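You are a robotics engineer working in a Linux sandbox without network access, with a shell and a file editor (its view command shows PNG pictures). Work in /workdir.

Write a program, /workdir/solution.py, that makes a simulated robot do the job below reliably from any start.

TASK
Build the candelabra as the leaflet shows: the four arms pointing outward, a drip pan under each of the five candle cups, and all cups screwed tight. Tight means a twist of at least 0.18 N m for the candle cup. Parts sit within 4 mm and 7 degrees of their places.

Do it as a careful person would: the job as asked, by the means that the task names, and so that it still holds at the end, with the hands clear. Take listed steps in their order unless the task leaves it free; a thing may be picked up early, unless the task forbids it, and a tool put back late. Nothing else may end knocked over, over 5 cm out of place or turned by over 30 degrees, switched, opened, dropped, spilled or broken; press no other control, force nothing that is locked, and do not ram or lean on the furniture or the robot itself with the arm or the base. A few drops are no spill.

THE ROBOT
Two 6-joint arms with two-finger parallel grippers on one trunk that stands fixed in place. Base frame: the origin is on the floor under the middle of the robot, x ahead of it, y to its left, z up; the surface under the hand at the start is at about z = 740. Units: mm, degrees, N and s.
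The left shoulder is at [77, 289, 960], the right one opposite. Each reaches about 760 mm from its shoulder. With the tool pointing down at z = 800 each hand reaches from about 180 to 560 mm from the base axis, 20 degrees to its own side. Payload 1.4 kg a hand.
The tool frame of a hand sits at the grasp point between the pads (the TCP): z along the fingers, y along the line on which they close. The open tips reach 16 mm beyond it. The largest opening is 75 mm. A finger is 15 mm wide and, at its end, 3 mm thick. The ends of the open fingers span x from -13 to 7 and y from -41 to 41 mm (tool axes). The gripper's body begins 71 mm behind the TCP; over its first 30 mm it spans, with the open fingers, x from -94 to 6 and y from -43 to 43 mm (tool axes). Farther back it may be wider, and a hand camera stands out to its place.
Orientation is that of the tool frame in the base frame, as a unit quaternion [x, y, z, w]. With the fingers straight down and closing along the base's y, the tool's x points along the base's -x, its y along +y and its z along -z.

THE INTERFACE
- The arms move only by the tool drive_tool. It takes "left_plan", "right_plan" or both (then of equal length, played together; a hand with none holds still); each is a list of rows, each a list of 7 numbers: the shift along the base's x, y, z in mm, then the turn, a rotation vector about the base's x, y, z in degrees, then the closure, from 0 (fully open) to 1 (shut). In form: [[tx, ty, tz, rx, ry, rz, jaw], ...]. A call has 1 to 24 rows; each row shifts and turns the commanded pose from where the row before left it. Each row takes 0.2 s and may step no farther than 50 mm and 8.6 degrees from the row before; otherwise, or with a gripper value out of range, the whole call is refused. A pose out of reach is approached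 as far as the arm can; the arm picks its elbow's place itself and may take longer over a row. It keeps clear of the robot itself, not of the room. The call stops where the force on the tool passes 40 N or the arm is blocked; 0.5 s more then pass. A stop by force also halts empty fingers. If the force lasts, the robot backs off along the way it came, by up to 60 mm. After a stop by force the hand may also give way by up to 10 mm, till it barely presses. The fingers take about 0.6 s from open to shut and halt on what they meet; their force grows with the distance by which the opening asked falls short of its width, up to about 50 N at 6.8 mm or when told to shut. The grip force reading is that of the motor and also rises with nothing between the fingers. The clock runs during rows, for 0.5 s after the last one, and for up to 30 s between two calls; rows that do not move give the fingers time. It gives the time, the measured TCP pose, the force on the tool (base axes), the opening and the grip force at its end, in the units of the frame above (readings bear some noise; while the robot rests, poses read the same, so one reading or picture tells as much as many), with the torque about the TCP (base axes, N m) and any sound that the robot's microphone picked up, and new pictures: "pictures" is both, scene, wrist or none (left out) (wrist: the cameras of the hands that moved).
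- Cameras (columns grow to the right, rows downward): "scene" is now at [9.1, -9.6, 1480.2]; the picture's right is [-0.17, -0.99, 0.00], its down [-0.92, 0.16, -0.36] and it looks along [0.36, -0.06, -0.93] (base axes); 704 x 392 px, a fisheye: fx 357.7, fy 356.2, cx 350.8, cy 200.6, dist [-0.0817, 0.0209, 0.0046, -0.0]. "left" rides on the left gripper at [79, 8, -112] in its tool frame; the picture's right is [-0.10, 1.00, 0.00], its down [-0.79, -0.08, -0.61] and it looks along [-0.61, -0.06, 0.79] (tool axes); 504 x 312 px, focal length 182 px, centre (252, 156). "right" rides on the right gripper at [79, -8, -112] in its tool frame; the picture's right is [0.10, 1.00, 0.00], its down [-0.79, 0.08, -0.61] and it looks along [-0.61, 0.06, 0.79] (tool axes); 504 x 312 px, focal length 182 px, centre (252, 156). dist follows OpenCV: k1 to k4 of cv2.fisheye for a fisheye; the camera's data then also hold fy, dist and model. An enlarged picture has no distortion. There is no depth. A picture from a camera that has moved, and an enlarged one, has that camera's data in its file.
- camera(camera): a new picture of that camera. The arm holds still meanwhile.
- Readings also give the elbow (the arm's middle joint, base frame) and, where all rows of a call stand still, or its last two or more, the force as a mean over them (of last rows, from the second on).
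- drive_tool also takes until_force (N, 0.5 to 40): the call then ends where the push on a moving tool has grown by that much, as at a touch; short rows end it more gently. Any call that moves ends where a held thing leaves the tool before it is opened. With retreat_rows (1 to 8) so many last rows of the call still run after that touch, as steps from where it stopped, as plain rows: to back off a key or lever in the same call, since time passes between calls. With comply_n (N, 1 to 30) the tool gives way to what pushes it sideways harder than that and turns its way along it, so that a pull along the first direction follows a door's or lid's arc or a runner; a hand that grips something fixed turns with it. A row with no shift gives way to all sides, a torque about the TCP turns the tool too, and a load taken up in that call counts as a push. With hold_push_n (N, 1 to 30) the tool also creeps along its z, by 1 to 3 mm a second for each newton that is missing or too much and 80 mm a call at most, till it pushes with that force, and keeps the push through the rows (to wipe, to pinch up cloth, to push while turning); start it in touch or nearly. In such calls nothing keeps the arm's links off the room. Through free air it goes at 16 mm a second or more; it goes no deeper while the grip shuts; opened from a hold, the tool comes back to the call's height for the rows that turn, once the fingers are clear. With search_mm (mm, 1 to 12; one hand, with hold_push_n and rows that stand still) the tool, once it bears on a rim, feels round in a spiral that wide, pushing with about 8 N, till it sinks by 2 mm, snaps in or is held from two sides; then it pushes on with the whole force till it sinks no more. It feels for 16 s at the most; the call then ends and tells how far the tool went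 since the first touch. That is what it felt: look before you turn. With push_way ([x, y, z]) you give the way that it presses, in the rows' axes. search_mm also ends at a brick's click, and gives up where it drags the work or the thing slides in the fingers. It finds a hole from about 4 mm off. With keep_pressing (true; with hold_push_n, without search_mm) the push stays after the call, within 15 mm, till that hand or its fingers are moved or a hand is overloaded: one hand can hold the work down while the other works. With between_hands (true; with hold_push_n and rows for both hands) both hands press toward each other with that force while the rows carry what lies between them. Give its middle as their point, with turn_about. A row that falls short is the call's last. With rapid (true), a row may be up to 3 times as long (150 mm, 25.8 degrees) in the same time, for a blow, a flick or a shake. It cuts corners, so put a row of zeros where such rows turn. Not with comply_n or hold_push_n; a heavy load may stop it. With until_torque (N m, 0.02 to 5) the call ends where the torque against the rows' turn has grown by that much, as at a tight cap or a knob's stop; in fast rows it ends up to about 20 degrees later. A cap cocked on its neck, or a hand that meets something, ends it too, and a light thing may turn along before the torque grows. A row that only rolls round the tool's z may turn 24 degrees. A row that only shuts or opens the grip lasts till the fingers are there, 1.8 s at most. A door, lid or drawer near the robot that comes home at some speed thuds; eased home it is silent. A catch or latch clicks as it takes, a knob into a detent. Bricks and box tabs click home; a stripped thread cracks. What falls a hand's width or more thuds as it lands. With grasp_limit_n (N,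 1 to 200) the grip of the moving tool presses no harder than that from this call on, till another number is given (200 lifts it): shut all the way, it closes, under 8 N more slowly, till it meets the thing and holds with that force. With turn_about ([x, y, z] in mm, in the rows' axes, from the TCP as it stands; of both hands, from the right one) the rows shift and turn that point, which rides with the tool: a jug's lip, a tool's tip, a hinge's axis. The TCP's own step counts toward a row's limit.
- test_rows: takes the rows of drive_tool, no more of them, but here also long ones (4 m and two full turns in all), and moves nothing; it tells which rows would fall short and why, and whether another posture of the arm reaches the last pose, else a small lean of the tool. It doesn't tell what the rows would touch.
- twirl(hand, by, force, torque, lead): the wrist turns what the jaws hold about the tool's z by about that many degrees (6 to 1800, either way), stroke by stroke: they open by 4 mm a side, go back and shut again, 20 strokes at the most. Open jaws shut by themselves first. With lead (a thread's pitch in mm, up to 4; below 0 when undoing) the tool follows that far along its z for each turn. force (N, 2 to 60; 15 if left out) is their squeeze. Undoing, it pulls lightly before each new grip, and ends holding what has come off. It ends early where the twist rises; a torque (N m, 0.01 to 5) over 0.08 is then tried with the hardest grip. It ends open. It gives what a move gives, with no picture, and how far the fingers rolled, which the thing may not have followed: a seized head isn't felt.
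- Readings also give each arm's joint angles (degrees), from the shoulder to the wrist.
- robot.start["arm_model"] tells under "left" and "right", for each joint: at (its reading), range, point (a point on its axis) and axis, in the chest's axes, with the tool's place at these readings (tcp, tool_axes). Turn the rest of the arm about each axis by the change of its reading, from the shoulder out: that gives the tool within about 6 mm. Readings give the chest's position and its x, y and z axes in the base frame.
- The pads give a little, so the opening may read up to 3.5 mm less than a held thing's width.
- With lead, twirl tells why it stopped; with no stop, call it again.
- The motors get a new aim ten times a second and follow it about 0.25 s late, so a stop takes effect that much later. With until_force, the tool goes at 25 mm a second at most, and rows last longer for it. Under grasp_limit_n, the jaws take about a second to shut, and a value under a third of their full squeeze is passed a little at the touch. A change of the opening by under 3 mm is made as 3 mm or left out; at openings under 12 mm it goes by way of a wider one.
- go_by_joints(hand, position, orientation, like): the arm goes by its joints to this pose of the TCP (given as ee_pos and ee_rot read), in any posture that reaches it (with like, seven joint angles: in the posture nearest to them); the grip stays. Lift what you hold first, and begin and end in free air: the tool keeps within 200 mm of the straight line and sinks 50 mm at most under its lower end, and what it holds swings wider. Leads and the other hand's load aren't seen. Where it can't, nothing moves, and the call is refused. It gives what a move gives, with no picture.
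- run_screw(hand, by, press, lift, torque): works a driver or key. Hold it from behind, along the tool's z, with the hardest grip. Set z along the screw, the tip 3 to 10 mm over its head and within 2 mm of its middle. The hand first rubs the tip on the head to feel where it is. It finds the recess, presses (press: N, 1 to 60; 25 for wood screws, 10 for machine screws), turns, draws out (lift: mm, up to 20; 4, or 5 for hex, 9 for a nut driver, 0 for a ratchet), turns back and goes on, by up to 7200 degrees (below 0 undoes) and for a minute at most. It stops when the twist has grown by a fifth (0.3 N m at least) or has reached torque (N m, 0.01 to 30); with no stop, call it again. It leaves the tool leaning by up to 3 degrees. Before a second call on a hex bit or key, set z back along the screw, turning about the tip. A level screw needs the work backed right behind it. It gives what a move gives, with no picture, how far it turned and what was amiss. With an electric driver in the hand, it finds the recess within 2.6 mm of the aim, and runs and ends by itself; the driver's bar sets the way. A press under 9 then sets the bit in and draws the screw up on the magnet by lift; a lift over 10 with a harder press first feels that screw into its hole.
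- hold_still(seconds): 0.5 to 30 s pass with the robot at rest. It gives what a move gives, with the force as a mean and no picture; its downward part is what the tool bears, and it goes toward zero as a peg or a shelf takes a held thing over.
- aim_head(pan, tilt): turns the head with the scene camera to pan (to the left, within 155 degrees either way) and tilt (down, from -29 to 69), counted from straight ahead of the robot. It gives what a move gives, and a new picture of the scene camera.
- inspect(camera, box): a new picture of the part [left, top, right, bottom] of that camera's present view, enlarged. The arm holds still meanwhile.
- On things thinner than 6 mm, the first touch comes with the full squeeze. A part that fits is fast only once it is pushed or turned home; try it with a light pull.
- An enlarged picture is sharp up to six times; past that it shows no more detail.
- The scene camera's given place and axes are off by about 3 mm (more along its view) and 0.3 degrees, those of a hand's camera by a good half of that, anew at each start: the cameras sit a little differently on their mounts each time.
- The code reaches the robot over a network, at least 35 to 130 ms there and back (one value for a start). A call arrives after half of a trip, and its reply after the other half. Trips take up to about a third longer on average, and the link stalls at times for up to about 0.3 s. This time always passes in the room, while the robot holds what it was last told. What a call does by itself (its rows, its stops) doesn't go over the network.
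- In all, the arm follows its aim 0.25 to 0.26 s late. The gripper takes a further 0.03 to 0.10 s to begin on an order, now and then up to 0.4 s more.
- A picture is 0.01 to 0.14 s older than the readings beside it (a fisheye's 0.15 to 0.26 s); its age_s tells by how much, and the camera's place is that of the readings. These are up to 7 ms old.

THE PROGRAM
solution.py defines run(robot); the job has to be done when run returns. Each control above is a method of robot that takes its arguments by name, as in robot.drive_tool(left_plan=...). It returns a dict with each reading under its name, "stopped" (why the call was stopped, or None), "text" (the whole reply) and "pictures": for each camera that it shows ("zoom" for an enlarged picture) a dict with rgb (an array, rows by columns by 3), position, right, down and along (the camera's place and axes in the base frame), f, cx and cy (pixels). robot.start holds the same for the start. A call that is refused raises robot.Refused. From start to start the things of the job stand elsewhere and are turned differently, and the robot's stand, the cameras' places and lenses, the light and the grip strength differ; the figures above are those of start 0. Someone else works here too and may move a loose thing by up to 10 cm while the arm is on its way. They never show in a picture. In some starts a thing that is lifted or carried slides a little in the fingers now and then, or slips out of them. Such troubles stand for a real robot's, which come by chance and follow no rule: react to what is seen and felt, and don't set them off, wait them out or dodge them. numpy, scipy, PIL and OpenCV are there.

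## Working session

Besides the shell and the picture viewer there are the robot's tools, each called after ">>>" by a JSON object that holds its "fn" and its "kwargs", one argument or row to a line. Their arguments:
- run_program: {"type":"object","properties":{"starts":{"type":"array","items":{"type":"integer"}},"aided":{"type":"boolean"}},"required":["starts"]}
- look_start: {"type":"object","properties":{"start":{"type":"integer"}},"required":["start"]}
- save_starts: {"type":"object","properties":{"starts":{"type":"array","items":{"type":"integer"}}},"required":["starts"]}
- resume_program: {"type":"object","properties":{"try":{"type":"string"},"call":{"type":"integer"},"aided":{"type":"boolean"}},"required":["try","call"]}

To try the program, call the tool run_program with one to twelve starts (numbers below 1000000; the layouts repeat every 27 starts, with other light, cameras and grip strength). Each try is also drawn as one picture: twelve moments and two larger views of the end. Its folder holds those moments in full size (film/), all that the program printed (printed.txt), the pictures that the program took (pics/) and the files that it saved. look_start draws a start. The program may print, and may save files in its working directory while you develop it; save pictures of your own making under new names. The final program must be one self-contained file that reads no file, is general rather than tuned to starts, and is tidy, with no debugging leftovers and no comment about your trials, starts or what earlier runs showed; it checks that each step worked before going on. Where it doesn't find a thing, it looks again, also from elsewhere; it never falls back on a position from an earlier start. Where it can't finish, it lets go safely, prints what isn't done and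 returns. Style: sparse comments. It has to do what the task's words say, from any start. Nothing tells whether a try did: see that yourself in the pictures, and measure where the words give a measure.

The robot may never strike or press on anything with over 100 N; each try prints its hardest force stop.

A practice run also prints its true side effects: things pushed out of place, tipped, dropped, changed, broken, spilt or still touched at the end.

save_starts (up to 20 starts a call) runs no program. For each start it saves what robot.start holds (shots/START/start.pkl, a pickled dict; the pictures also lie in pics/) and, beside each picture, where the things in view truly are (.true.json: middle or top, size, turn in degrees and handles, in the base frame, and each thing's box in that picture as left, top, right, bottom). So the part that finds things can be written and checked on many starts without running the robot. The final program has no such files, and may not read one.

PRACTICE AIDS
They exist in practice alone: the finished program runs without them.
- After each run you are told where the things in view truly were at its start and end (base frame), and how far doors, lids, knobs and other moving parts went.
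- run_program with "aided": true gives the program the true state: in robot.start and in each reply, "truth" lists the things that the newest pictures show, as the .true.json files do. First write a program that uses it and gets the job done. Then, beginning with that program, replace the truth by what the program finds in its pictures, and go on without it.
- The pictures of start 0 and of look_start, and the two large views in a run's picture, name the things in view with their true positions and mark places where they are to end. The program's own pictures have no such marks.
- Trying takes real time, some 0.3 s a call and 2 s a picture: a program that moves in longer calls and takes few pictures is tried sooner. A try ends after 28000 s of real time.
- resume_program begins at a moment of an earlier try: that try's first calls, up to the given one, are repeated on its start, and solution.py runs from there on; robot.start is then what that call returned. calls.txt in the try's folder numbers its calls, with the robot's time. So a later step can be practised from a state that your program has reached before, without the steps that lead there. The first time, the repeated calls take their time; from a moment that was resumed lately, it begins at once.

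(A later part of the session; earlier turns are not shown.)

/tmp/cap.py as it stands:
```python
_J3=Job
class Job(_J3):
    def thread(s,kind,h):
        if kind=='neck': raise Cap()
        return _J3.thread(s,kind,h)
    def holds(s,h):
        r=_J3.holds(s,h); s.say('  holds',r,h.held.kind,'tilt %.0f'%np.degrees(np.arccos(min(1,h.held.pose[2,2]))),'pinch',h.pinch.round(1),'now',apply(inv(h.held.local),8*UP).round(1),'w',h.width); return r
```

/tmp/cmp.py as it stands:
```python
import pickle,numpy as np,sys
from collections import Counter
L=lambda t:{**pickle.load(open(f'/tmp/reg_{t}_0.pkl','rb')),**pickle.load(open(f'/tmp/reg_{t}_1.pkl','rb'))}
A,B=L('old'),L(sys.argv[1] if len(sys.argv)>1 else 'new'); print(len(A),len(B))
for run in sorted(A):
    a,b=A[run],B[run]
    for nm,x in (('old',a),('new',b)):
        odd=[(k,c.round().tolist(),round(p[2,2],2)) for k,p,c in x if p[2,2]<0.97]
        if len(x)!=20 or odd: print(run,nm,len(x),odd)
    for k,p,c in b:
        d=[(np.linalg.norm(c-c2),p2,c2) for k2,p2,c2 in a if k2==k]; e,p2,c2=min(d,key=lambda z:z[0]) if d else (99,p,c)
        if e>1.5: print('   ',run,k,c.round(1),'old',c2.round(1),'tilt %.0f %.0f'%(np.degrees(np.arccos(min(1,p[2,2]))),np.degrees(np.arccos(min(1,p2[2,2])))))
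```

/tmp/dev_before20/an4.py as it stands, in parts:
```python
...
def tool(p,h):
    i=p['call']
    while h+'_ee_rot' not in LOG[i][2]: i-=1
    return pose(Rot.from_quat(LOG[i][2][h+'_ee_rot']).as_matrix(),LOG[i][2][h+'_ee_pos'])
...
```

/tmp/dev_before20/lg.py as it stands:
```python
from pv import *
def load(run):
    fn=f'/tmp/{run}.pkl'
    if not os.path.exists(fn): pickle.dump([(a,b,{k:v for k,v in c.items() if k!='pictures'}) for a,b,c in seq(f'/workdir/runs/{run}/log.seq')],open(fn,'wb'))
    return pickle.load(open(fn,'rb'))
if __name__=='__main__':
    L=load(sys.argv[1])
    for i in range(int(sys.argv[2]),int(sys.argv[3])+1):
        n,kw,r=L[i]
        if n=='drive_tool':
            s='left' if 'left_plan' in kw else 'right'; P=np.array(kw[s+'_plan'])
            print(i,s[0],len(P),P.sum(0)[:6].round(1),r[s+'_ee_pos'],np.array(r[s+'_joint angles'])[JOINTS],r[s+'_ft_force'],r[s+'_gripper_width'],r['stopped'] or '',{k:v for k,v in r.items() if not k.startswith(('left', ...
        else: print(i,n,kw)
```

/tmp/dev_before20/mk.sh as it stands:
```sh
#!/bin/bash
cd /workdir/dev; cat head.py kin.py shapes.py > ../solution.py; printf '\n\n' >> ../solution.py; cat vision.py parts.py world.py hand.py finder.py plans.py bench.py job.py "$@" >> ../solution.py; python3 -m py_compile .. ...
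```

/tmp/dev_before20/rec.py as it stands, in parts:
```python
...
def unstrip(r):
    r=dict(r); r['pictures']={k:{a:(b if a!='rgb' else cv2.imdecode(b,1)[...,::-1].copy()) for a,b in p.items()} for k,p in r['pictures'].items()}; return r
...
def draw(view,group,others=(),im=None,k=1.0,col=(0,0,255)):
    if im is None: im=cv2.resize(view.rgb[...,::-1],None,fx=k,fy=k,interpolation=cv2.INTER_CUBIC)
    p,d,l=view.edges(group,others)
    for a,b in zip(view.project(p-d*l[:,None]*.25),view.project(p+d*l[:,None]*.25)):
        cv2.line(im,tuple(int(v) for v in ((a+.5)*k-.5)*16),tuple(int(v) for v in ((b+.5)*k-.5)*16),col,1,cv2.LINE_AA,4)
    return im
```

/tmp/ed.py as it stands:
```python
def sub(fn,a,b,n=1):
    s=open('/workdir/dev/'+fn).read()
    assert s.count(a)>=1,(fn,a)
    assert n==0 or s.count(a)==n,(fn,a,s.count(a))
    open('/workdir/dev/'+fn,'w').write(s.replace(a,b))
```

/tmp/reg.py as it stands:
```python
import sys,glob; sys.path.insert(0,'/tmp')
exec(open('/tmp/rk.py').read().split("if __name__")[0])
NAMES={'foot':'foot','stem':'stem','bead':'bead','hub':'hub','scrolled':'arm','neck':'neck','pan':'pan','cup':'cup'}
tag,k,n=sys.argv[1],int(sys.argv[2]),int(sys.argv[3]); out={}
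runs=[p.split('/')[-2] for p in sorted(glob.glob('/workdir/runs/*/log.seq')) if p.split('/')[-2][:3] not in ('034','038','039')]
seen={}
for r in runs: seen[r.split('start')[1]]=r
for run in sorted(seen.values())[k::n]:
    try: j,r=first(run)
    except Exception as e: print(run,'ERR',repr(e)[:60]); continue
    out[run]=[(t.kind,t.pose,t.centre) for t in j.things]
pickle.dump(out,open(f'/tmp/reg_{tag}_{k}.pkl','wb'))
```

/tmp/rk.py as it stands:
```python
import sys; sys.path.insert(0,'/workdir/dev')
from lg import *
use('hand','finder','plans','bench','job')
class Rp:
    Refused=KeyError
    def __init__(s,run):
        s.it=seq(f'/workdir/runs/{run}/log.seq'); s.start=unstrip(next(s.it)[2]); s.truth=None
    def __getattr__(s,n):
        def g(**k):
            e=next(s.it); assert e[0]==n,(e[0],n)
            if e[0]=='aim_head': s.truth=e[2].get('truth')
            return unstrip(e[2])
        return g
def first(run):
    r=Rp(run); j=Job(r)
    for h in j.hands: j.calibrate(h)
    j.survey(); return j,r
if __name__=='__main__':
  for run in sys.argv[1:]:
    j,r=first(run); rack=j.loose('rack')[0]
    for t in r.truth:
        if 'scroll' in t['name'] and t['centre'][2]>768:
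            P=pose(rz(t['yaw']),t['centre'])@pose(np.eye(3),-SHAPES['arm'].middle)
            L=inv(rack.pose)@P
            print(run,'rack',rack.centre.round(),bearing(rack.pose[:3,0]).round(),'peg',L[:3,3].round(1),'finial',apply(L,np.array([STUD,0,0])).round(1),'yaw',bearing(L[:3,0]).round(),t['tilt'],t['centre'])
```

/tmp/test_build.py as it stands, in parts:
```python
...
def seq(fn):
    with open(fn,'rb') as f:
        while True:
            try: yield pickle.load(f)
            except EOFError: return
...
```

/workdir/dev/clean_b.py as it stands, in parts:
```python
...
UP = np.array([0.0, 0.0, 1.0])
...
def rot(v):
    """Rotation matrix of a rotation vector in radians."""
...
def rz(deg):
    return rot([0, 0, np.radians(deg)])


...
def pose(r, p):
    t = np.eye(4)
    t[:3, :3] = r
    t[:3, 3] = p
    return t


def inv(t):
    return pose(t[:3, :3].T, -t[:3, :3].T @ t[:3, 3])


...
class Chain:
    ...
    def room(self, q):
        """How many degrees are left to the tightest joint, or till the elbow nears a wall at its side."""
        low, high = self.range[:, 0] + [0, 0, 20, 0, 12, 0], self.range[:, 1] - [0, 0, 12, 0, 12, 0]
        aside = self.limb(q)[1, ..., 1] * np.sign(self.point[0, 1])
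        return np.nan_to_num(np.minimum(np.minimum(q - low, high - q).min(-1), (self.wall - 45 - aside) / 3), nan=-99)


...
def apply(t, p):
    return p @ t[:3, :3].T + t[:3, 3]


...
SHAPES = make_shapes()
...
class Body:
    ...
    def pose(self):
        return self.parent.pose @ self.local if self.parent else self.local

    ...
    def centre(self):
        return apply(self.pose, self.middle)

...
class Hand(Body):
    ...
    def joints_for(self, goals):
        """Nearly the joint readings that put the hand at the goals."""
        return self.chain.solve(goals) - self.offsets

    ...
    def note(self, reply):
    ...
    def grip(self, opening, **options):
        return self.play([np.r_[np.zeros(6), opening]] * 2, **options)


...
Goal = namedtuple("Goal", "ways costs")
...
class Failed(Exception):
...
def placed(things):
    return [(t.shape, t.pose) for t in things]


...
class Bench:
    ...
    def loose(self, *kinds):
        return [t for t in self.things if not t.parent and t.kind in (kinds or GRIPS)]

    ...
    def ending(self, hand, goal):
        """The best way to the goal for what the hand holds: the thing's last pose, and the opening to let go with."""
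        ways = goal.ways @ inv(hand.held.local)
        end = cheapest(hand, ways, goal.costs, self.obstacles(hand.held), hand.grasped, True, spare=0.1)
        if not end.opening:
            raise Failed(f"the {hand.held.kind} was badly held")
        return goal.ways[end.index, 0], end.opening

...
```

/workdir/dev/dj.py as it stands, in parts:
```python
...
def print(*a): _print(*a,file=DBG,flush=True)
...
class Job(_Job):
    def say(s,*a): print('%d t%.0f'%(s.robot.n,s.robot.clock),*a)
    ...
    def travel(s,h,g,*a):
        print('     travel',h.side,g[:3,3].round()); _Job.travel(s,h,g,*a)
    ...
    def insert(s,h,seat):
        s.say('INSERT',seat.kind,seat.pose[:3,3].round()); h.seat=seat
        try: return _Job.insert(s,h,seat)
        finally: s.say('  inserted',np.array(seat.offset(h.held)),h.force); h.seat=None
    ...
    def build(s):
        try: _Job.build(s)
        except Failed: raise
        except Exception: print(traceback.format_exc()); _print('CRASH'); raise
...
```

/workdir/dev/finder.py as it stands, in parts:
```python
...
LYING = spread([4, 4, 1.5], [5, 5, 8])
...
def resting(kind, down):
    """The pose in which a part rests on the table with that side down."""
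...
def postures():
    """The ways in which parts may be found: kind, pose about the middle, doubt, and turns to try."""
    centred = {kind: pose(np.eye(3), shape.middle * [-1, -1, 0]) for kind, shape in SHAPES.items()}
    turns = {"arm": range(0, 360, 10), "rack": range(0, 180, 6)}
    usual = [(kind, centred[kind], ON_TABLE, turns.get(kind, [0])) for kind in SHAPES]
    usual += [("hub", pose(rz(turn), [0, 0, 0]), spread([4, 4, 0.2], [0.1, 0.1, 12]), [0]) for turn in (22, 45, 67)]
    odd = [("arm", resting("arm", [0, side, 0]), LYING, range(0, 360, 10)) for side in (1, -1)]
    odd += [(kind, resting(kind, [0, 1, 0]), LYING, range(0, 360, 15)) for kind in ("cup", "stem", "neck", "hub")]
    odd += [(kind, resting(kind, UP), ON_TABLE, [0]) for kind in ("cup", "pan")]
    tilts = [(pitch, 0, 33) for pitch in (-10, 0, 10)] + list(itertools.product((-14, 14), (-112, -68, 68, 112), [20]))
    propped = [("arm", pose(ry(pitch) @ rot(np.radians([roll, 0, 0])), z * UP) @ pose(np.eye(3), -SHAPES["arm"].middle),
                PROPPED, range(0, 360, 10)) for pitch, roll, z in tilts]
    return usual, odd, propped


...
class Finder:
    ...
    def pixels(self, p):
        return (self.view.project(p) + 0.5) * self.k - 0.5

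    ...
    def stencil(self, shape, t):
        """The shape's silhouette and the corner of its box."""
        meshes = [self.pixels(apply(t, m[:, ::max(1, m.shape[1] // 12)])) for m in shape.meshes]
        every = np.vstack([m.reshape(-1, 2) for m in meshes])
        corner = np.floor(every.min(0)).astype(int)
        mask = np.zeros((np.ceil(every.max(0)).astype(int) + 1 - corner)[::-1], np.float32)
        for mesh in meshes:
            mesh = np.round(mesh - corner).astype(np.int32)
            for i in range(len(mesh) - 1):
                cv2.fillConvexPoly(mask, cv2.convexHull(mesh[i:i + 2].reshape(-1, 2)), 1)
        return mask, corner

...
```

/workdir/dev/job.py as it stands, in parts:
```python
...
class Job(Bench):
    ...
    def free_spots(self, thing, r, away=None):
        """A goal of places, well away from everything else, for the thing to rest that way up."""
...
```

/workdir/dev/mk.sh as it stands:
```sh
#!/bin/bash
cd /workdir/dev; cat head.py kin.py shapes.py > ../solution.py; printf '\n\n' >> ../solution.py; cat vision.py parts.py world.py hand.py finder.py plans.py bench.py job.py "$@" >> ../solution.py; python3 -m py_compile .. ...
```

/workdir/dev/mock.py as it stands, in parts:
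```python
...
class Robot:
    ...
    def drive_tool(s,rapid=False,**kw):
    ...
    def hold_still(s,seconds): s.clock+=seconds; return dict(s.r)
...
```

View /tmp/m.png

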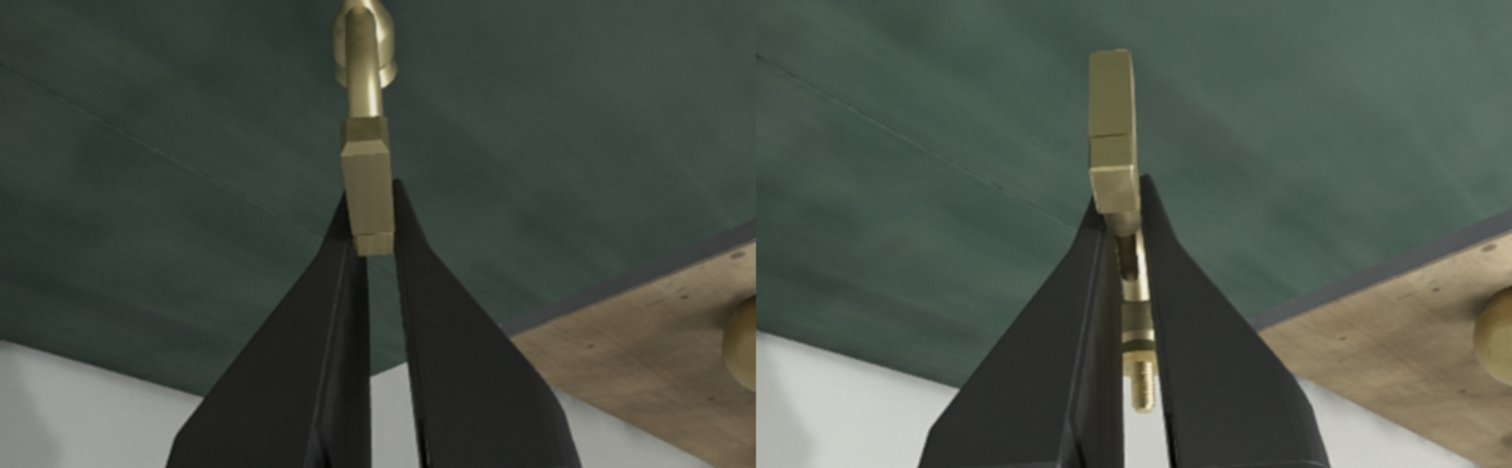

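```bash
cd /workdir/dev; cat > /tmp/sw.py <<'E'
import sys,json; sys.path.insert(0,'/tmp')
exec(open('/tmp/rk.py').read().split("if __name__")[0])
class Stop(BaseException): pass
class R(Rp):
    n=0
    def __getattr__(s,n):
        def g(**k):
            e=next(s.it); s.n+=1; assert e[0]==n,(s.n,e[0],n); r=unstrip(e[2])
            if s.n==430:
                p=r['pictures']['zoom']; j=json.load(open('/workdir/runs/041_start124/pics/466_zoom.json'))
                p['rgb']=cv2.imread('/workdir/runs/041_start124/pics/466_zoom.png')[...,::-1].copy()
                for a in ('f','cx','cy'): p[a]=j[a]
            return r
        return g
class J(Job):
    def holds(s,h):
        if s.robot.n==428:
            r=s.robot.hold_still(seconds=.5)
            for k in s.hands: k.note(r)
            V=[]; pic=s.picture; s.picture=lambda *a:(V.append(pic(*a)),V[-1])[1]
            print('holds',Job.holds(s,h)); t=h.held
            print('pose',t.pose.round(2),'pinch now',apply(inv(t.local),8*UP))
            V[0].at=V[0].camera.pose; cv2.imwrite('/tmp/m.png',draw(V[0],placed([t]),k=2))
            found,hung=(s.free_spots(t,r) for r in (h.found,t.pose[:3,:3]))
            for nm,g in (('found',found),('both',Goal(np.vstack([found.ways,hung.ways]),np.r_[found.costs,hung.costs+60]))):
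                try: print(nm,s.ending(h,g))
                except Failed as e: print(nm,e)
            raise Stop
        return Job.holds(s,h)
try: J(R('044_start124')).build()
except Stop: pass
E
time python3 /tmp/sw.py
cat > /tmp/res.py <<'E'
REPLAY=('042_start124',428)
_J4=Job
class Job(_J4):
    def holds(s,h):
        if s.robot.n==s.robot.left:
            r=s.robot.hold_still(seconds=0.5)
            for k in s.hands: k.note(r)
            h.grip(0,grasp_limit_n=1); s.robot.hold_still(seconds=3); h.grip(0,grasp_limit_n=200)
            s.say('SWITCH',[k.pose[:3,3] for k in s.hands],h.width)
        return _J4.holds(s,h)
E
./mk.sh rec.py dj.py /tmp/cap.py /tmp/res.py
```

```text
holds True
pose [[  0.57  -0.75   0.34 536.6 ]
 [  0.64   0.67   0.39 455.13]
 [ -0.52  -0.01   0.86 821.38]
 [  0.     0.     0.     1.  ]] pinch now [33.67  0.81 13.78]
found the arm was badly held
both (array([[  0.81,  -0.31,   0.49, 450.08],
       [  0.26,   0.95,   0.17, 466.84],
       [ -0.52,  -0.01,   0.86, 773.73],
       [  0.  ,   0.  ,   0.  ,   1.  ]]), 23.2)
real	0m31.616s
user	0m40.395s
sys	0m0.419s
```

View /tmp/m.png

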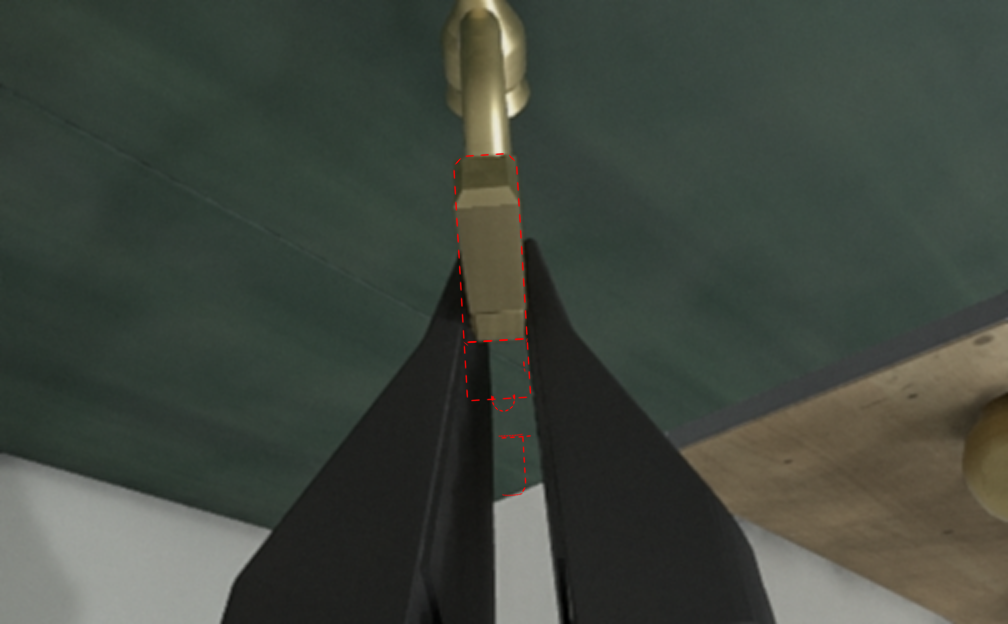

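>>> {"fn": "resume_program", "kwargs": {
  "try": "041_start124",
  "call": 424,
  "aided": true
}}

```text
start 124: the program ran to its end; ended at 582 s after 38 calls; force stops 0; side effects: none; picture: runs/045_start124/film.png
truly, at the start (base frame, mm): candelabra foot middle [551.0, 33.0, 830.0], turned 157.0 degrees; chased stem middle [436.0, 372.0, 762.0], turned 14.0 degrees; blue bead middle [411.0, 62.0, 749.0], turned 20.0 degrees; arm hub middle [293.0, 376.0, 753.0], turned -10.0 degrees; flanged neck middle [518.0, 356.0, 758.0], turned -105.0 degrees; scrolled arm middle [608.0, 345.0, 766.0], turned 148.0 degrees; drip pan middle [328.0, 53.0, 746.0], turned 38.0 degrees; scrolled arm middle [418.0, 118.0, 766.0], turned -168.0 degrees; drip pan middle [432.0, -11.0, 746.0], turned 18.0 degrees; scrolled arm middle [474.0, 473.0, 766.0], turned -70.0 degrees; drip pan middle [434.0, -102.0, 746.0], turned 54.0 degrees; scrolled arm middle [572.0, 498.0, 766.0], turned 52.0 degrees; drip pan middle [359.0, -349.0, 746.0], turned 54.0 degrees; drip pan middle [533.0, -191.0, 746.0], turned -16.0 degrees; candle cup middle [385.0, -242.0, 756.0], turned -82.0 degrees; candle cup middle [306.0, -99.0, 756.0], turned 8.0 degrees
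truly, at the end (base frame, mm): candelabra foot middle [398.0, 6.0, 830.0], turned 158.0 degrees; chased stem middle [397.0, 6.0, 796.0], turned -54.0 degrees; blue bead middle [398.0, 6.0, 828.0], turned -13.0 degrees; arm hub middle [398.0, 6.0, 850.0], turned -130.0 degrees; flanged neck middle [518.0, 356.0, 758.0], turned -105.0 degrees; scrolled arm middle [361.0, 37.0, 865.0], turned 140.0 degrees; drip pan middle [369.0, 461.0, 746.0], turned 109.0 degrees; scrolled arm middle [367.0, -31.0, 864.0], turned -130.0 degrees; drip pan middle [413.0, -455.0, 746.0], turned -43.0 degrees; scrolled arm middle [435.0, -25.0, 865.0], turned -40.0 degrees; drip pan middle [472.0, -277.0, 746.0], turned 34.0 degrees; scrolled arm middle [429.0, 43.0, 864.0], turned 50.0 degrees; drip pan middle [359.0, -349.0, 746.0], turned 54.0 degrees; drip pan middle [533.0, -191.0, 746.0], turned -16.0 degrees; candle cup middle [385.0, -242.0, 756.0], turned -82.0 degrees; candle cup middle [328.0, -140.0, 756.0], turned 7.0 degrees
CAP
calls 466 clock 581 2 troubles
```

```bash
cd /workdir/runs/045_start124; awk '/SWITCH/{f=1} f' dbg.txt | grep -vE "^     (p|m|post) " | cut -c1-200 | head -50
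```

```text
434 t551 SWITCH [array([558.58, 480.71, 824.9 ]), array([ 216.92, -248.87, 1036.34])] 6.2
435 t551   holds True arm tilt 1 pinch [30.6 -0.  15.2] now [30.7 -0.  15.6] w 6.2
435 t551 INSERT arm [411.  20. 839.]
     travel left [440.  47. 917.]
438 t559   holds True arm tilt 1 pinch [30.6 -0.  15.2] now [30.5 -0.  15.8] w 6.2
444 t566   holds True arm tilt 2 pinch [30.6 -0.  15.2] now [30.5  0.  16. ] w 6.2
446 t566   measure [ 3.36 28.95  1.27] [ 1.79  2.15 29.01] sd [0.25 0.33 0.28] F [ 1.2 -0.6  0.3] w 6.2
455 t572   measure [ 0.22 16.58  0.1 ] [-0.33 -0.18 16.57] sd [0.28 0.34 0.26] F [ 4.  -1.4 -1.1] w 6.2
462 t579   inserted [ 0.02 -2.4   0.08] [-1.9  3.5  6.6]
466 t581   measure [0.44 0.04 2.38] [-0.14 -0.42  0.04] sd [0.33 0.4  0.32] F [-0.3  0.7  0.1] w 23.4
CAP
real 219 cpu 34 {'inspect': (12, 14, 0), 'drive_tool': (22, 92, 33), 'hold_still': (4, 76, 30)}
```

```bash
cd /workdir/dev; cat > /tmp/res.py <<'E'
REPLAY=('042_start124',428)
_J4=Job
class Job(_J4):
    def holds(s,h):
        if s.robot.n==s.robot.left:
            r=s.robot.hold_still(seconds=0.5)
            for k in s.hands: k.note(r)
            s.say('SWITCH',[k.pose[:3,3] for k in s.hands],h.width)
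            ax=h.held.pose[:3,1]; g=None
            for a in (55,45,35):
                for turn in (0,-30,30,-60,60,-90,90,180):
                    t=pose(rz(turn)@rot(np.radians(a)*ax)@h.pose[:3,:3],[400,400,860])
                    if g is None and h.chain.room(h.joints_for(t))>8: g=t; s.say('tilt',a,turn)
            s.travel(h,g); h.found=rot(np.radians([180,0,0])); s.say('hanging',h.held.pose[:3,0])
            raise Failed('injected')
        return _J4.holds(s,h)
E
./mk.sh rec.py dj.py /tmp/cap.py /tmp/res.py
```

```text
(no output)
```

>>> {"fn": "resume_program", "kwargs": {
  "try": "041_start124",
  "call": 424,
  "aided": true
}}

```text
start 124: the program ran to its end; ended at 588 s after 43 calls; force stops 0; side effects: none; picture: runs/046_start124/film.png
truly, at the start (base frame, mm): candelabra foot middle [551.0, 33.0, 830.0], turned 157.0 degrees; chased stem middle [436.0, 372.0, 762.0], turned 14.0 degrees; blue bead middle [411.0, 62.0, 749.0], turned 20.0 degrees; arm hub middle [293.0, 376.0, 753.0], turned -10.0 degrees; flanged neck middle [518.0, 356.0, 758.0], turned -105.0 degrees; scrolled arm middle [608.0, 345.0, 766.0], turned 148.0 degrees; drip pan middle [328.0, 53.0, 746.0], turned 38.0 degrees; scrolled arm middle [418.0, 118.0, 766.0], turned -168.0 degrees; drip pan middle [432.0, -11.0, 746.0], turned 18.0 degrees; scrolled arm middle [474.0, 473.0, 766.0], turned -70.0 degrees; drip pan middle [434.0, -102.0, 746.0], turned 54.0 degrees; scrolled arm middle [572.0, 498.0, 766.0], turned 52.0 degrees; drip pan middle [359.0, -349.0, 746.0], turned 54.0 degrees; drip pan middle [533.0, -191.0, 746.0], turned -16.0 degrees; candle cup middle [385.0, -242.0, 756.0], turned -82.0 degrees; candle cup middle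 [306.0, -99.0, 756.0], turned 8.0 degrees
truly, at the end (base frame, mm): candelabra foot middle [398.0, 7.0, 830.0], turned 158.0 degrees; chased stem middle [397.0, 6.0, 796.0], turned -54.0 degrees; blue bead middle [398.0, 6.0, 828.0], turned -13.0 degrees; arm hub middle [398.0, 6.0, 850.0], turned -130.0 degrees; flanged neck middle [518.0, 356.0, 758.0], turned -105.0 degrees; scrolled arm middle [361.0, 37.0, 865.0], turned 140.0 degrees; drip pan middle [369.0, 461.0, 746.0], turned 109.0 degrees; scrolled arm middle [367.0, -31.0, 864.0], turned -130.0 degrees; drip pan middle [413.0, -455.0, 746.0], turned -43.0 degrees; scrolled arm middle [435.0, -25.0, 865.0], turned -40.0 degrees; drip pan middle [472.0, -277.0, 746.0], turned 34.0 degrees; scrolled arm middle [432.0, 400.0, 776.0], turned 92.0 degrees; drip pan middle [359.0, -349.0, 746.0], turned 54.0 degrees; drip pan middle [533.0, -191.0, 746.0], turned -16.0 degrees; candle cup middle [385.0, -242.0, 756.0], turned -82.0 degrees; candle cup middle [328.0, -140.0, 756.0], turned 7.0 degrees
CRASH
calls 471 clock 588 3 troubles
```

```bash
cd /workdir/runs/046_start124; awk '/SWITCH/{f=1} f' dbg.txt | grep -vE "^     (p|m|post) " | cut -c1-200 | head -50; cd /workdir/dev; ./mk.sh; python3 /tmp/unused.py; diff clean_b.py ../solution.py
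```

```text
429 t540 SWITCH [array([558.34, 480.32, 823.27]), array([ 216.92, -248.87, 1036.34])] 6.2
429 t540 tilt 55 60
     travel left [400. 400. 860.]
431 t547 hanging [-0.21  0.54 -0.82]
431 t547 TROUBLE injected ['advance', 'pick', 'pick', 'check_hold', 'holds']
432 t548 PUT arm
     travel left [431. 374. 838.]
434 t552   holds True arm tilt 56 pinch [30.6 -0.  15.2] now [31.   0.  15.4] w 6.2
442 t560 TROUBLE in recover the arm did not stay where it was put ['recover', 'empty', 'put_down', 'put_down', 'stand']
454 t571 stock [('rack', 398, 257, 748, 1.0), ('cup', 324, -143, 756, 1.0), ('cup', 432, -186, 756, 1.0), ('cup', 303, -277, 756, 1.0), ('cup', 380, -245, 756, 1.0), ('cup', 495, -386, 756, 1.0), ('fo
463 t577 stock [('rack', 398, 257, 748, 1.0), ('cup', 324, -143, 756, 1.0), ('cup', 432, -186, 756, 1.0), ('cup', 303, -277, 756, 1.0), ('cup', 380, -245, 756, 1.0), ('cup', 495, -386, 756, 1.0), ('fo
Traceback (most recent call last):
  File "solution.py", line 2356, in build
    try: _Job.build(s)
         ~~~~~~~~~~^^^
  File "solution.py", line 2226, in build
    arms = self.fill("arm", [(hub, spin @ pose(np.eye(3), [SOCKET, 0, 2]), 24) for spin in SPINS[::9]])
  File "solution.py", line 2212, in fill
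    self.persist(self.advance, seats)
    ~~~~~~~~~~~~^^^^^^^^^^^^^^^^^^^^^
  File "solution.py", line 2305, in persist
    return _Job.persist(s,f,*a)
           ~~~~~~~~~~~~^^^^^^^^
  File "solution.py", line 1697, in persist
    return step(*arguments)
  File "solution.py", line 2303, in f
    try: return step(*a)
                ~~~~^^^^
  File "solution.py", line 2200, in advance
    thing, seat, plan = self.choose(seats)
                        ~~~~~~~~~~~^^^^^^^
  File "solution.py", line 1929, in choose
    things, goals = self.find(seats[0].kind), [seat.goal() for seat in seats]
                    ~~~~~~~~~^^^^^^^^^^^^^^^
  File "solution.py", line 1735, in find
    self.take_stock(view)
    ~~~~~~~~~~~~~~~^^^^^^
  File "solution.py", line 2311, in take_stock
    _Job.take_stock(s,v); s.say('stock',[(t.kind,*t.centre.round().astype(int).tolist(),round(float(t.pose[2,2]),2)) for t in s.things if not t.parent])
    ~~~~~~~~~~~~~~~^^^^^
  File "solution.py", line 1382, in take_stock
    gone = [t for t in unseen if finder.gone(t.shape, t.pose)]
                                 ~~~~~~~~~~~^^^^^^^^^^^^^^^^^
  File "solution.py", line 971, in gone
    mask = self.covered(shape, t)
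  File "solution.py", line 958, in covered
    mask, corner = self.stencil(shape, t)
                   ~~~~~~~~~~~~^^^^^^^^^^
  File "solution.py", line 950, in stencil
    mask = np.zeros((np.ceil(every.max(0)).astype(int) + 1 - corner)[::-1], np.float32)
never read: ['_', 'run']
2248 lines; longest 130 0 over 130; comments 13 docstrings 128
1706c1706
<         """Sets down what the hand still holds, the way up that it was found."""
---
>         """Sets down what the hand still holds, the way up that it was found or, failing that, as it hangs."""
1712c1712,1713
<             self.put_down(hand, self.free_spots(thing, hand.found))
---
>             found, hung = (self.free_spots(thing, r) for r in (hand.found, thing.pose[:3, :3]))
>             self.put_down(hand, Goal(np.vstack([found.ways, hung.ways]), np.r_[found.costs, hung.costs + 2 * AWKWARD]))
```

```bash
cd /workdir/runs/046_start124; tail -5 dbg.txt | cut -c1-250; awk '/SWITCH/{f=1} f' dbg.txt | grep -E "^     p " | cut -c1-130 | head -14; cd /workdir/dev; cat > /tmp/s2.py <<'E'
import sys; sys.path.insert(0,'/workdir/dev')
from lg import *
L=list(seq('/workdir/runs/046_start124/log.seq'))
for i in (442,445,454,463):
    print(i,L[i][0],[ (t['centre'],t['yaw'],t.get('tilt'),t.get('size')) for t in L[i][2].get('truth') or [] if 'scroll' in t['name'] and t['centre'][2]<800])
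a=cv2.imread('/workdir/runs/046_start124/v0442.jpg'); b=cv2.imread('/workdir/runs/046_start124/v0454.jpg'); print(a.shape,b.shape)
r=unstrip(L[442][2])['pictures']['zoom']['rgb'][...,::-1]
b=cv2.resize(b,None,fx=1008/b.shape[1],fy=1008/b.shape[1])
cv2.imwrite('/tmp/m.png',np.vstack([np.hstack([a,r]),b[:,:1008]]))
E
python3 /tmp/s2.py; grep -n "def project" -A14 vision.py; grep -n "def panorama" -A32 world.py vision.py; grep -n "arm" parts.py
```

```text
Not done: Unable to allocate 16.6 GiB for an array with shape (100241, 44439) and data type float32. Still to be fitted: 1 arm, 1 neck, 5 pan, 5 cup.
     post right [ -45. -256.  245.]
     p 471 r 12 [ 349.1 -249.5  983.9] st [ 1.9  0.5 -0.2] F [ 0.9 -0.9  1. ] T -0.04 w 74.5 el 123
real 267 cpu 44 {'drive_tool': (16, 102, 41), 'hold_still': (1, 66, 23), 'aim_head': (2, 14, 7), 'inspect': (24, 40, 0)}
     p 431 l 30 [400.3 402.8 858.8] st [ 3.1 -1.9  3.3] F [ 0.1  0.3 -1.6] T 0.03 w 6.2 el 97
     p 432 l 2 [400.  401.6 879.4] st [ 3.4 -0.7  2.7] F [ 0.   0.6 -1.4] T -0.07 w 6.2 el 96
     p 433 l 12 [431.7 373.8 839.4] st [ 2.3 -0.8  1.3] F [-1.3 -1.5 -1.4] T -0.02 w 6.2 el 76
     p 435 l 1 [430.5 374.6 833.7] st [ 2.  -0.9  1. ] F [-1.5 -1.6 -0.7] T -0.02 w 6.2 el 77
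     p 436 l 10 [429.9 374.4 787.1] st [ 2.6 -0.7 -1.7] F [-1.7  0.4  3.3] T -0.01 w 6.2 el 79
     p 437 l 1 [430.1 373.3 786.8] st [ 2.7  0.4 -3.1] F [-2.1  0.8  4.6] T 0.0 w 6.2 el 79
     p 438 l 1 [430.3 373.1 786.9] st [ 2.7  1.4 -4.9] F [-0.7  2.1  4.6] T 0.0 w 6.2 el 78
     p 439 l 1 [429.9 372.2 787.6] st [ 3.   0.2 -3.4] F [0.8 2.5 4.2] T 0.0 w 6.2 el 79
     p 440 l 2 [430.  372.5 787.9] st [ 2.9 -0.1 -3.7] F [-0.8 -0.6  0.7] T -0.01 w 23.4 el 79
     p 441 l 4 [429.8 372.5 833.5] st [ 3.2 -0.   0.9] F [ 1.8  0.8 -1.1] T -0.04 w 23.4 el 78
     p 443 r 10 [ 239.3 -352.4 1148.6] st [ 0.6 -1.  -1.3] F [ 0.1 -0.9 -1.2] T 0.04 w 74.5 el 94
     p 445 l 27 [ 242.4  351.6 1151.2] st [ 0.8  0.2 -0.2] F [-0.4  0.6 -1.4] T -0.02 w 74.9 el 94
     p 464 l 12 [348.2 264.9 984.1] st [ 3.1 -0.3  0.7] F [-0.1 -0.3  0.3] T 0.05 w 74.9 el 120
     p 471 r 12 [ 349.1 -249.5  983.9] st [ 1.9  0.5 -0.2] F [ 0.9 -0.9  1. ] T -0.04 w 74.5 el 123
442 inspect [([432.0, 400.0, 776.0], 92.0, 79, [75.0, 17.0, 52.0])]
445 drive_tool [([432.0, 400.0, 776.0], 92.0, 79, [75.0, 17.0, 52.0])]
454 inspect [([432.0, 400.0, 776.0], 92.0, 79, [75.0, 17.0, 52.0])]
463 inspect [([432.0, 400.0, 776.0], 92.0, 79, [75.0, 17.0, 52.0])]
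(312, 504, 3) (1272, 2913, 3)
38:    def project(self, p):
39-        x = (p - self.at[:3, 3]) @ self.at[:3, :3]
40-        return x[..., :2] / np.maximum(x[..., 2:], 1) * self.f + self.centre
41-
42-    def scale(self, p):
43-        return self.f / max((p - self.at[:3, 3]) @ self.at[:3, 2], 1)
44-
45-    def ground(self, u, z):
46-        ray = np.concatenate([(u - self.centre) / self.f, np.ones_like(u[..., :1])], -1) @ self.at[:3, :3].T
47-        return self.at[:3, 3] + ray * (z - self.at[2, 3]) / np.minimum(ray[..., 2:], -1e-3)
48-
49-    def flow(self, p, pivot):
50-        """How the points move in the picture with a shift and a turn about the pivot."""
51-        r = self.at[:3, :3]
52-        x = (p - self.at[:3, 3]) @ r
world.py:124:    def panorama(self, points, zoom):
world.py-125-        """One large picture of the points, pieced together from enlarged ones."""
world.py-126-        u, tile, f = np.clip(self.pixels(points), 0, self.size), self.frame / zoom, self.lens["f"] * zoom * 0.95
world.py-127-        low = np.minimum(u.min(0), self.size - tile)
world.py-128-        high = np.maximum(u.max(0) - tile, low)
world.py-129-        corners = [np.linspace(a, b, int(np.ceil((b - a) / (0.9 * t))) + 1) for a, b, t in zip(low, high, tile)]
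world.py-130-        tiles = [self.enlarge(c, c + tile) for c in map(np.array, itertools.product(*corners))]
world.py-131-        origins = [-np.array([t["cx"], t["cy"]]) * f / t["f"] for t in tiles]
world.py-132-        first = np.min(origins, 0)
world.py-133-        size = np.max([o + self.frame * f / t["f"] for o, t in zip(origins, tiles)], 0) - first
world.py-134-        canvas = np.zeros((int(size[1]), int(size[0]), 3), np.uint8)
world.py-135-        for origin, t in zip(origins, tiles):
world.py-136-            k = f / t["f"]
world.py-137-            warp = np.c_[k * np.eye(2), origin - first + (k - 1) / 2]
world.py-138-            layer = cv2.warpAffine(np.maximum(t["rgb"], 1), warp, canvas.shape[1::-1], flags=cv2.INTER_NEAREST)
world.py-139-            old, new = canvas[::4, ::4].reshape(-1, 3), layer[::4, ::4].reshape(-1, 3)
world.py-140-            shared = (np.minimum(old, new).min(1) > 8) & (np.maximum(old, new).max(1) < 180)
world.py-141-            gain = old[shared].mean(0) / new[shared].mean(0) if shared.sum() > 50 else np.ones(3)
world.py-142-            evened = cv2.transform(t["rgb"], np.diag(gain))
world.py-143-            cv2.warpAffine(evened, warp, canvas.shape[1::-1], canvas, borderMode=cv2.BORDER_TRANSPARENT)
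world.py-144-        return View(canvas, self, f, *-first)
38:    shapes["arm"] = Shape([lathe(FINIAL, STUD, 32), peg, block(6.3, 4, 24, 31.4, 2.5), tube(SCROLL, 3.6), tube(CURL, 1.8, 12)])
```

View /tmp/m.png

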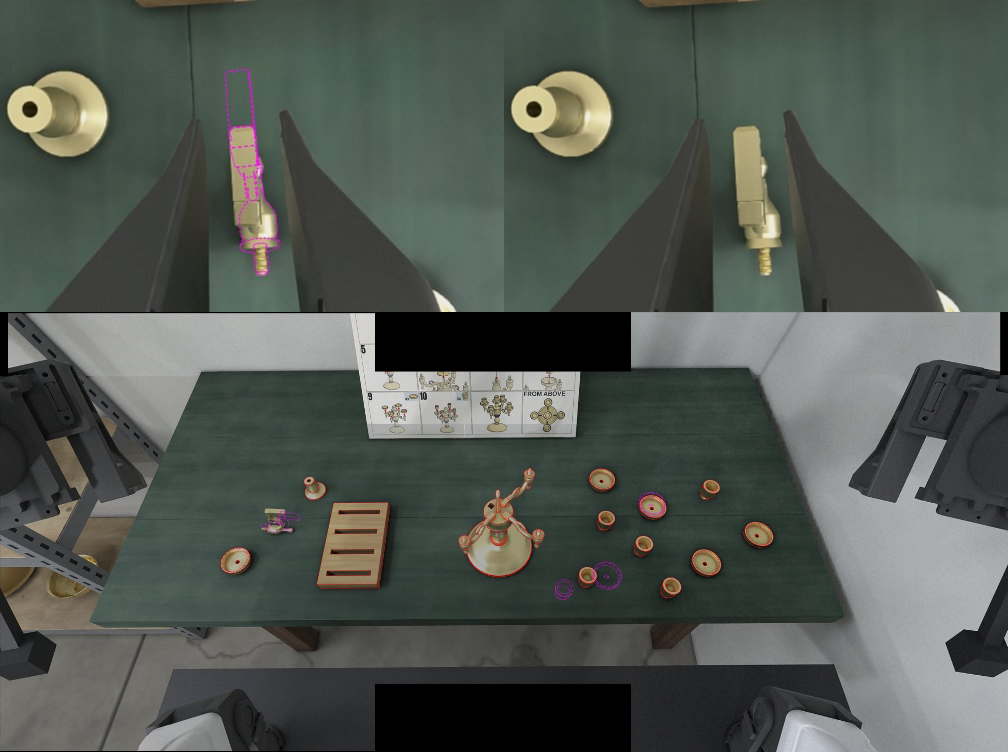

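```bash
cd /workdir/dev; python3 - <<'E'
exec(open('/tmp/ed.py').read())
sub('finder.py','''    odd = [("arm", resting("arm", [0, side, 0]), LYING, range(0, 360, 10)) for side in (1, -1)]''','''    odd = [("arm", resting("arm", side), LYING, range(0, 360, 10)) for side in ([0, 1, 0], [0, -1, 0], [1, 0, 0])]''')
sub('finder.py','''        meshes = [self.pixels(apply(t, m[:, ::max(1, m.shape[1] // 12)])) for m in shape.meshes]
''','''        most = np.array(self.light.shape[::-1]) + 200
        meshes = [self.pixels(apply(t, m[:, ::max(1, m.shape[1] // 12)])).clip(-200, most) for m in shape.meshes]
''')
E
./mk.sh; cat > /tmp/s3.py <<'E'
import sys; sys.path.insert(0,'/tmp')
exec(open('/tmp/rk.py').read().split("if __name__")[0])
t=resting('arm',[1,0,0]); print(t.round(2),'tilt',np.degrees(np.arccos(t[2,2])),apply(t,SHAPES['arm'].middle))
class Stop(BaseException): pass
class R(Rp):
    n=0
    def __getattr__(s,n):
        def g(**k):
            e=next(s.it); s.n+=1
            if e[0]!=n: print('diverged',s.n,e[0],n); raise Stop
            return unstrip(e[2])
        return g
class J(Job):
    def holds(s,h):
        if s.robot.n==428:
            r=s.robot.hold_still(seconds=.5)
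            for k in s.hands: k.note(r)
            for _ in range(2): h.note(s.robot.drive_tool())
            h.found=rot(np.radians([180,0,0])); raise Failed('x')
        return Job.holds(s,h)
    def take_stock(s,v):
        Job.take_stock(s,v)
        if s.robot.n>430:
            print(s.robot.n,[(t.centre.round(),t.pose[:3,0].round(2)) for t in s.loose('arm')]); s.v=v
    def take(s,t,p):
        if s.robot.n>430:
            print('TAKE',p.hand.side,p.cost,np.degrees(np.arccos(-p.tool[2,2])),p.width); raise Stop
        Job.take(s,t,p)
try: J(R('046_start124')).build()
except Stop: pass
E
time python3 /tmp/s3.py; ./mk.sh rec.py dj.py /tmp/cap.py /tmp/res.py
```

```text
[[  0.09   0.     1.   -28.87]
 [  0.     1.     0.     0.  ]
 [ -1.     0.     0.09  67.54]
 [  0.     0.     0.     1.  ]] tilt 84.88468208967475 [ 0.    0.   36.59]
454 [(array([429., 397., 777.]), array([-0.01,  0.18, -0.98]))]
TAKE left 22.969872116944696 30.000355275995542 7.2
real	0m47.277s
user	0m56.077s
sys	0m0.395s
```

>>> {"fn": "resume_program", "kwargs": {
  "try": "041_start124",
  "call": 424,
  "aided": true
}}

```text
start 124: the program ran to its end; ended at 659 s after 89 calls; force stops 0; side effects: none; picture: runs/047_start124/film.png
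truly, at the start (base frame, mm): candelabra foot middle [551.0, 33.0, 830.0], turned 157.0 degrees; chased stem middle [436.0, 372.0, 762.0], turned 14.0 degrees; blue bead middle [411.0, 62.0, 749.0], turned 20.0 degrees; arm hub middle [293.0, 376.0, 753.0], turned -10.0 degrees; flanged neck middle [518.0, 356.0, 758.0], turned -105.0 degrees; scrolled arm middle [608.0, 345.0, 766.0], turned 148.0 degrees; drip pan middle [328.0, 53.0, 746.0], turned 38.0 degrees; scrolled arm middle [418.0, 118.0, 766.0], turned -168.0 degrees; drip pan middle [432.0, -11.0, 746.0], turned 18.0 degrees; scrolled arm middle [474.0, 473.0, 766.0], turned -70.0 degrees; drip pan middle [434.0, -102.0, 746.0], turned 54.0 degrees; scrolled arm middle [572.0, 498.0, 766.0], turned 52.0 degrees; drip pan middle [359.0, -349.0, 746.0], turned 54.0 degrees; drip pan middle [533.0, -191.0, 746.0], turned -16.0 degrees; candle cup middle [385.0, -242.0, 756.0], turned -82.0 degrees; candle cup middle [306.0, -99.0, 756.0], turned 8.0 degrees
truly, at the end (base frame, mm): candelabra foot middle [398.0, 7.0, 830.0], turned 158.0 degrees; chased stem middle [397.0, 6.0, 796.0], turned -54.0 degrees; blue bead middle [398.0, 6.0, 828.0], turned -13.0 degrees; arm hub middle [398.0, 6.0, 850.0], turned -130.0 degrees; flanged neck middle [518.0, 356.0, 758.0], turned -105.0 degrees; scrolled arm middle [361.0, 37.0, 865.0], turned 140.0 degrees; drip pan middle [369.0, 461.0, 746.0], turned 109.0 degrees; scrolled arm middle [367.0, -31.0, 864.0], turned -130.0 degrees; drip pan middle [413.0, -455.0, 746.0], turned -43.0 degrees; scrolled arm middle [435.0, -25.0, 865.0], turned -40.0 degrees; drip pan middle [472.0, -277.0, 746.0], turned 34.0 degrees; scrolled arm middle [429.0, 43.0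, 864.0], turned 50.0 degrees; drip pan middle [359.0, -349.0, 746.0], turned 54.0 degrees; drip pan middle [533.0, -191.0, 746.0], turned -16.0 degrees; candle cup middle [385.0, -242.0, 756.0], turned -82.0 degrees; candle cup middle [328.0, -140.0, 756.0], turned 7.0 degrees
CAP
calls 517 clock 659 3 troubles
```

```bash
cd /workdir/runs/047_start124; awk '/SWITCH/{f=1} f' dbg.txt | grep -vE "^     (p|m|post) " | cut -c1-170 | head -50; cd /workdir/dev; ./mk.sh; python3 /tmp/unused.py; diff clean_b.py ../solution.py; (OMP_NUM_THREADS=1 python3 /tmp/reg.py new2 0 2 & OMP_NUM_THREADS=1 python3 /tmp/reg.py new2 1 2; wait); python3 /tmp/cmp.py new2
```

```text
429 t539 SWITCH [array([558.34, 480.32, 823.27]), array([ 216.92, -248.87, 1036.34])] 6.2
429 t539 tilt 55 60
     travel left [400. 400. 860.]
432 t547 hanging [-0.22  0.53 -0.82]
432 t547 TROUBLE injected ['advance', 'pick', 'pick', 'check_hold', 'holds']
433 t548 PUT arm
     travel left [431. 374. 838.]
435 t550   holds True arm tilt 57 pinch [30.6 -0.  15.2] now [30.9  0.  15.5] w 6.2
442 t558 TROUBLE in recover the arm did not stay where it was put ['recover', 'empty', 'put_down', 'put_down', 'stand']
454 t568 stock [('rack', 398, 257, 748, 1.0), ('cup', 324, -143, 756, 1.0), ('cup', 432, -186, 756, 1.0), ('cup', 303, -277, 756, 1.0), ('cup', 380, -245, 756, 1.0), ('cu
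454 t568 TAKE arm [430. 397. 777.] 0.18 left lean 35 head -268 cost 21.7 open 23
     travel left [430. 410. 853.]
     better arm None
459 t598   rematch arm [0. 0.]
464 t606   width 6.2 7.2 [ 0.8 -0.1 -0.3]
466 t608   holds True arm tilt 80 pinch [23.3  0.  14.9] now [25.  -0.  13.9] w 6.2
466 t608 PUT arm
     travel left [416. 378. 815.]
470 t616   holds True arm tilt 0 pinch [23.3  0.  14.9] now [25.4 -0.  13.9] w 6.2
478 t624 TAKE arm [435. 382. 766.] 1.00 left lean 15 head 11 cost 7.0 open 23
     travel left [415. 378. 826.]
484 t632   width 6.2 7.2 [-1.2  0.5 -0.1]
486 t634   holds True arm tilt 1 pinch [24.5 -0.  16. ] now [25.5  0.  16. ] w 6.2
486 t634 INSERT arm [403.  14. 840.]
     travel left [427.  43. 918.]
490 t642   holds True arm tilt 0 pinch [24.5 -0.  16. ] now [25.7 -0.  15.9] w 6.2
495 t644   holds True arm tilt 0 pinch [24.5 -0.  16. ] now [26.1  0.  15.8] w 6.2
497 t644   measure [ 3.21 32.75  0.53] [ 2.15  2.33 32.75] sd [0.36 0.47 0.38] F [ 0.4 -0.2 -0.5] w 6.2
506 t650   measure [ 0.1  16.04  0.17] [ 0.12 -0.12 16.04] sd [0.37 0.47 0.34] F [ 2.  -2.2 -0.4] w 6.2
513 t656   inserted [ 0.07 -0.77  0.27] [-0.4  0.   4.4]
517 t659   measure [0.4  0.43 1.73] [-0.17 -0.36  0.43] sd [0.37 0.43 0.36] F [-0.8  0.7 -2. ] w 23.4
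CAP
real 288 cpu 52 {'aim_head': (1, 3, 1), 'inspect': (29, 25, 0), 'hold_still': (1, 59, 21), 'drive_tool': (58, 146, 119)}
never read: ['_', 'run']
2249 lines; longest 130 0 over 130; comments 13 docstrings 128
882c882
<     odd = [("arm", resting("arm", [0, side, 0]), LYING, range(0, 360, 10)) for side in (1, -1)]
---
>     odd = [("arm", resting("arm", side), LYING, range(0, 360, 10)) for side in ([0, 1, 0], [0, -1, 0], [1, 0, 0])]
947c947,948
<         meshes = [self.pixels(apply(t, m[:, ::max(1, m.shape[1] // 12)])) for m in shape.meshes]
---
>         most = np.array(self.light.shape[::-1]) + 200
>         meshes = [self.pixels(apply(t, m[:, ::max(1, m.shape[1] // 12)])).clip(-200, most) for m in shape.meshes]
1706c1707
<         """Sets down what the hand still holds, the way up that it was found."""
---
>         """Sets down what the hand still holds, the way up that it was found or, failing that, as it hangs."""
1712c1713,1714
<             self.put_down(hand, self.free_spots(thing, hand.found))
---
>             found, hung = (self.free_spots(thing, r) for r in (hand.found, thing.pose[:3, :3]))
>             self.put_down(hand, Goal(np.vstack([found.ways, hung.ways]), np.r_[found.costs, hung.costs + 2 * AWKWARD]))
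91 92
020_start9 old 20 [('arm', [326.0, 234.0, 747.0], np.float64(0.02))]
020_start9 new 20 [('arm', [326.0, 234.0, 747.0], np.float64(0.02))]
021_start13 old 20 [('arm', [449.0, 119.0, 764.0], np.float64(-0.0))]
    021_start13 arm [404.  337.7 766. ] old [369.4 267.3 766. ] tilt 0 0
022_start36 old 20 [('arm', [318.0, 232.0, 746.0], np.float64(0.03))]
022_start36 new 20 [('arm', [318.0, 232.0, 746.0], np.float64(0.03))]
Traceback (most recent call last):
  File "/tmp/cmp.py", line 6, in <module>
    a,b=A[run],B[run]
               ~^^^^^
KeyError: '026_start43'
```

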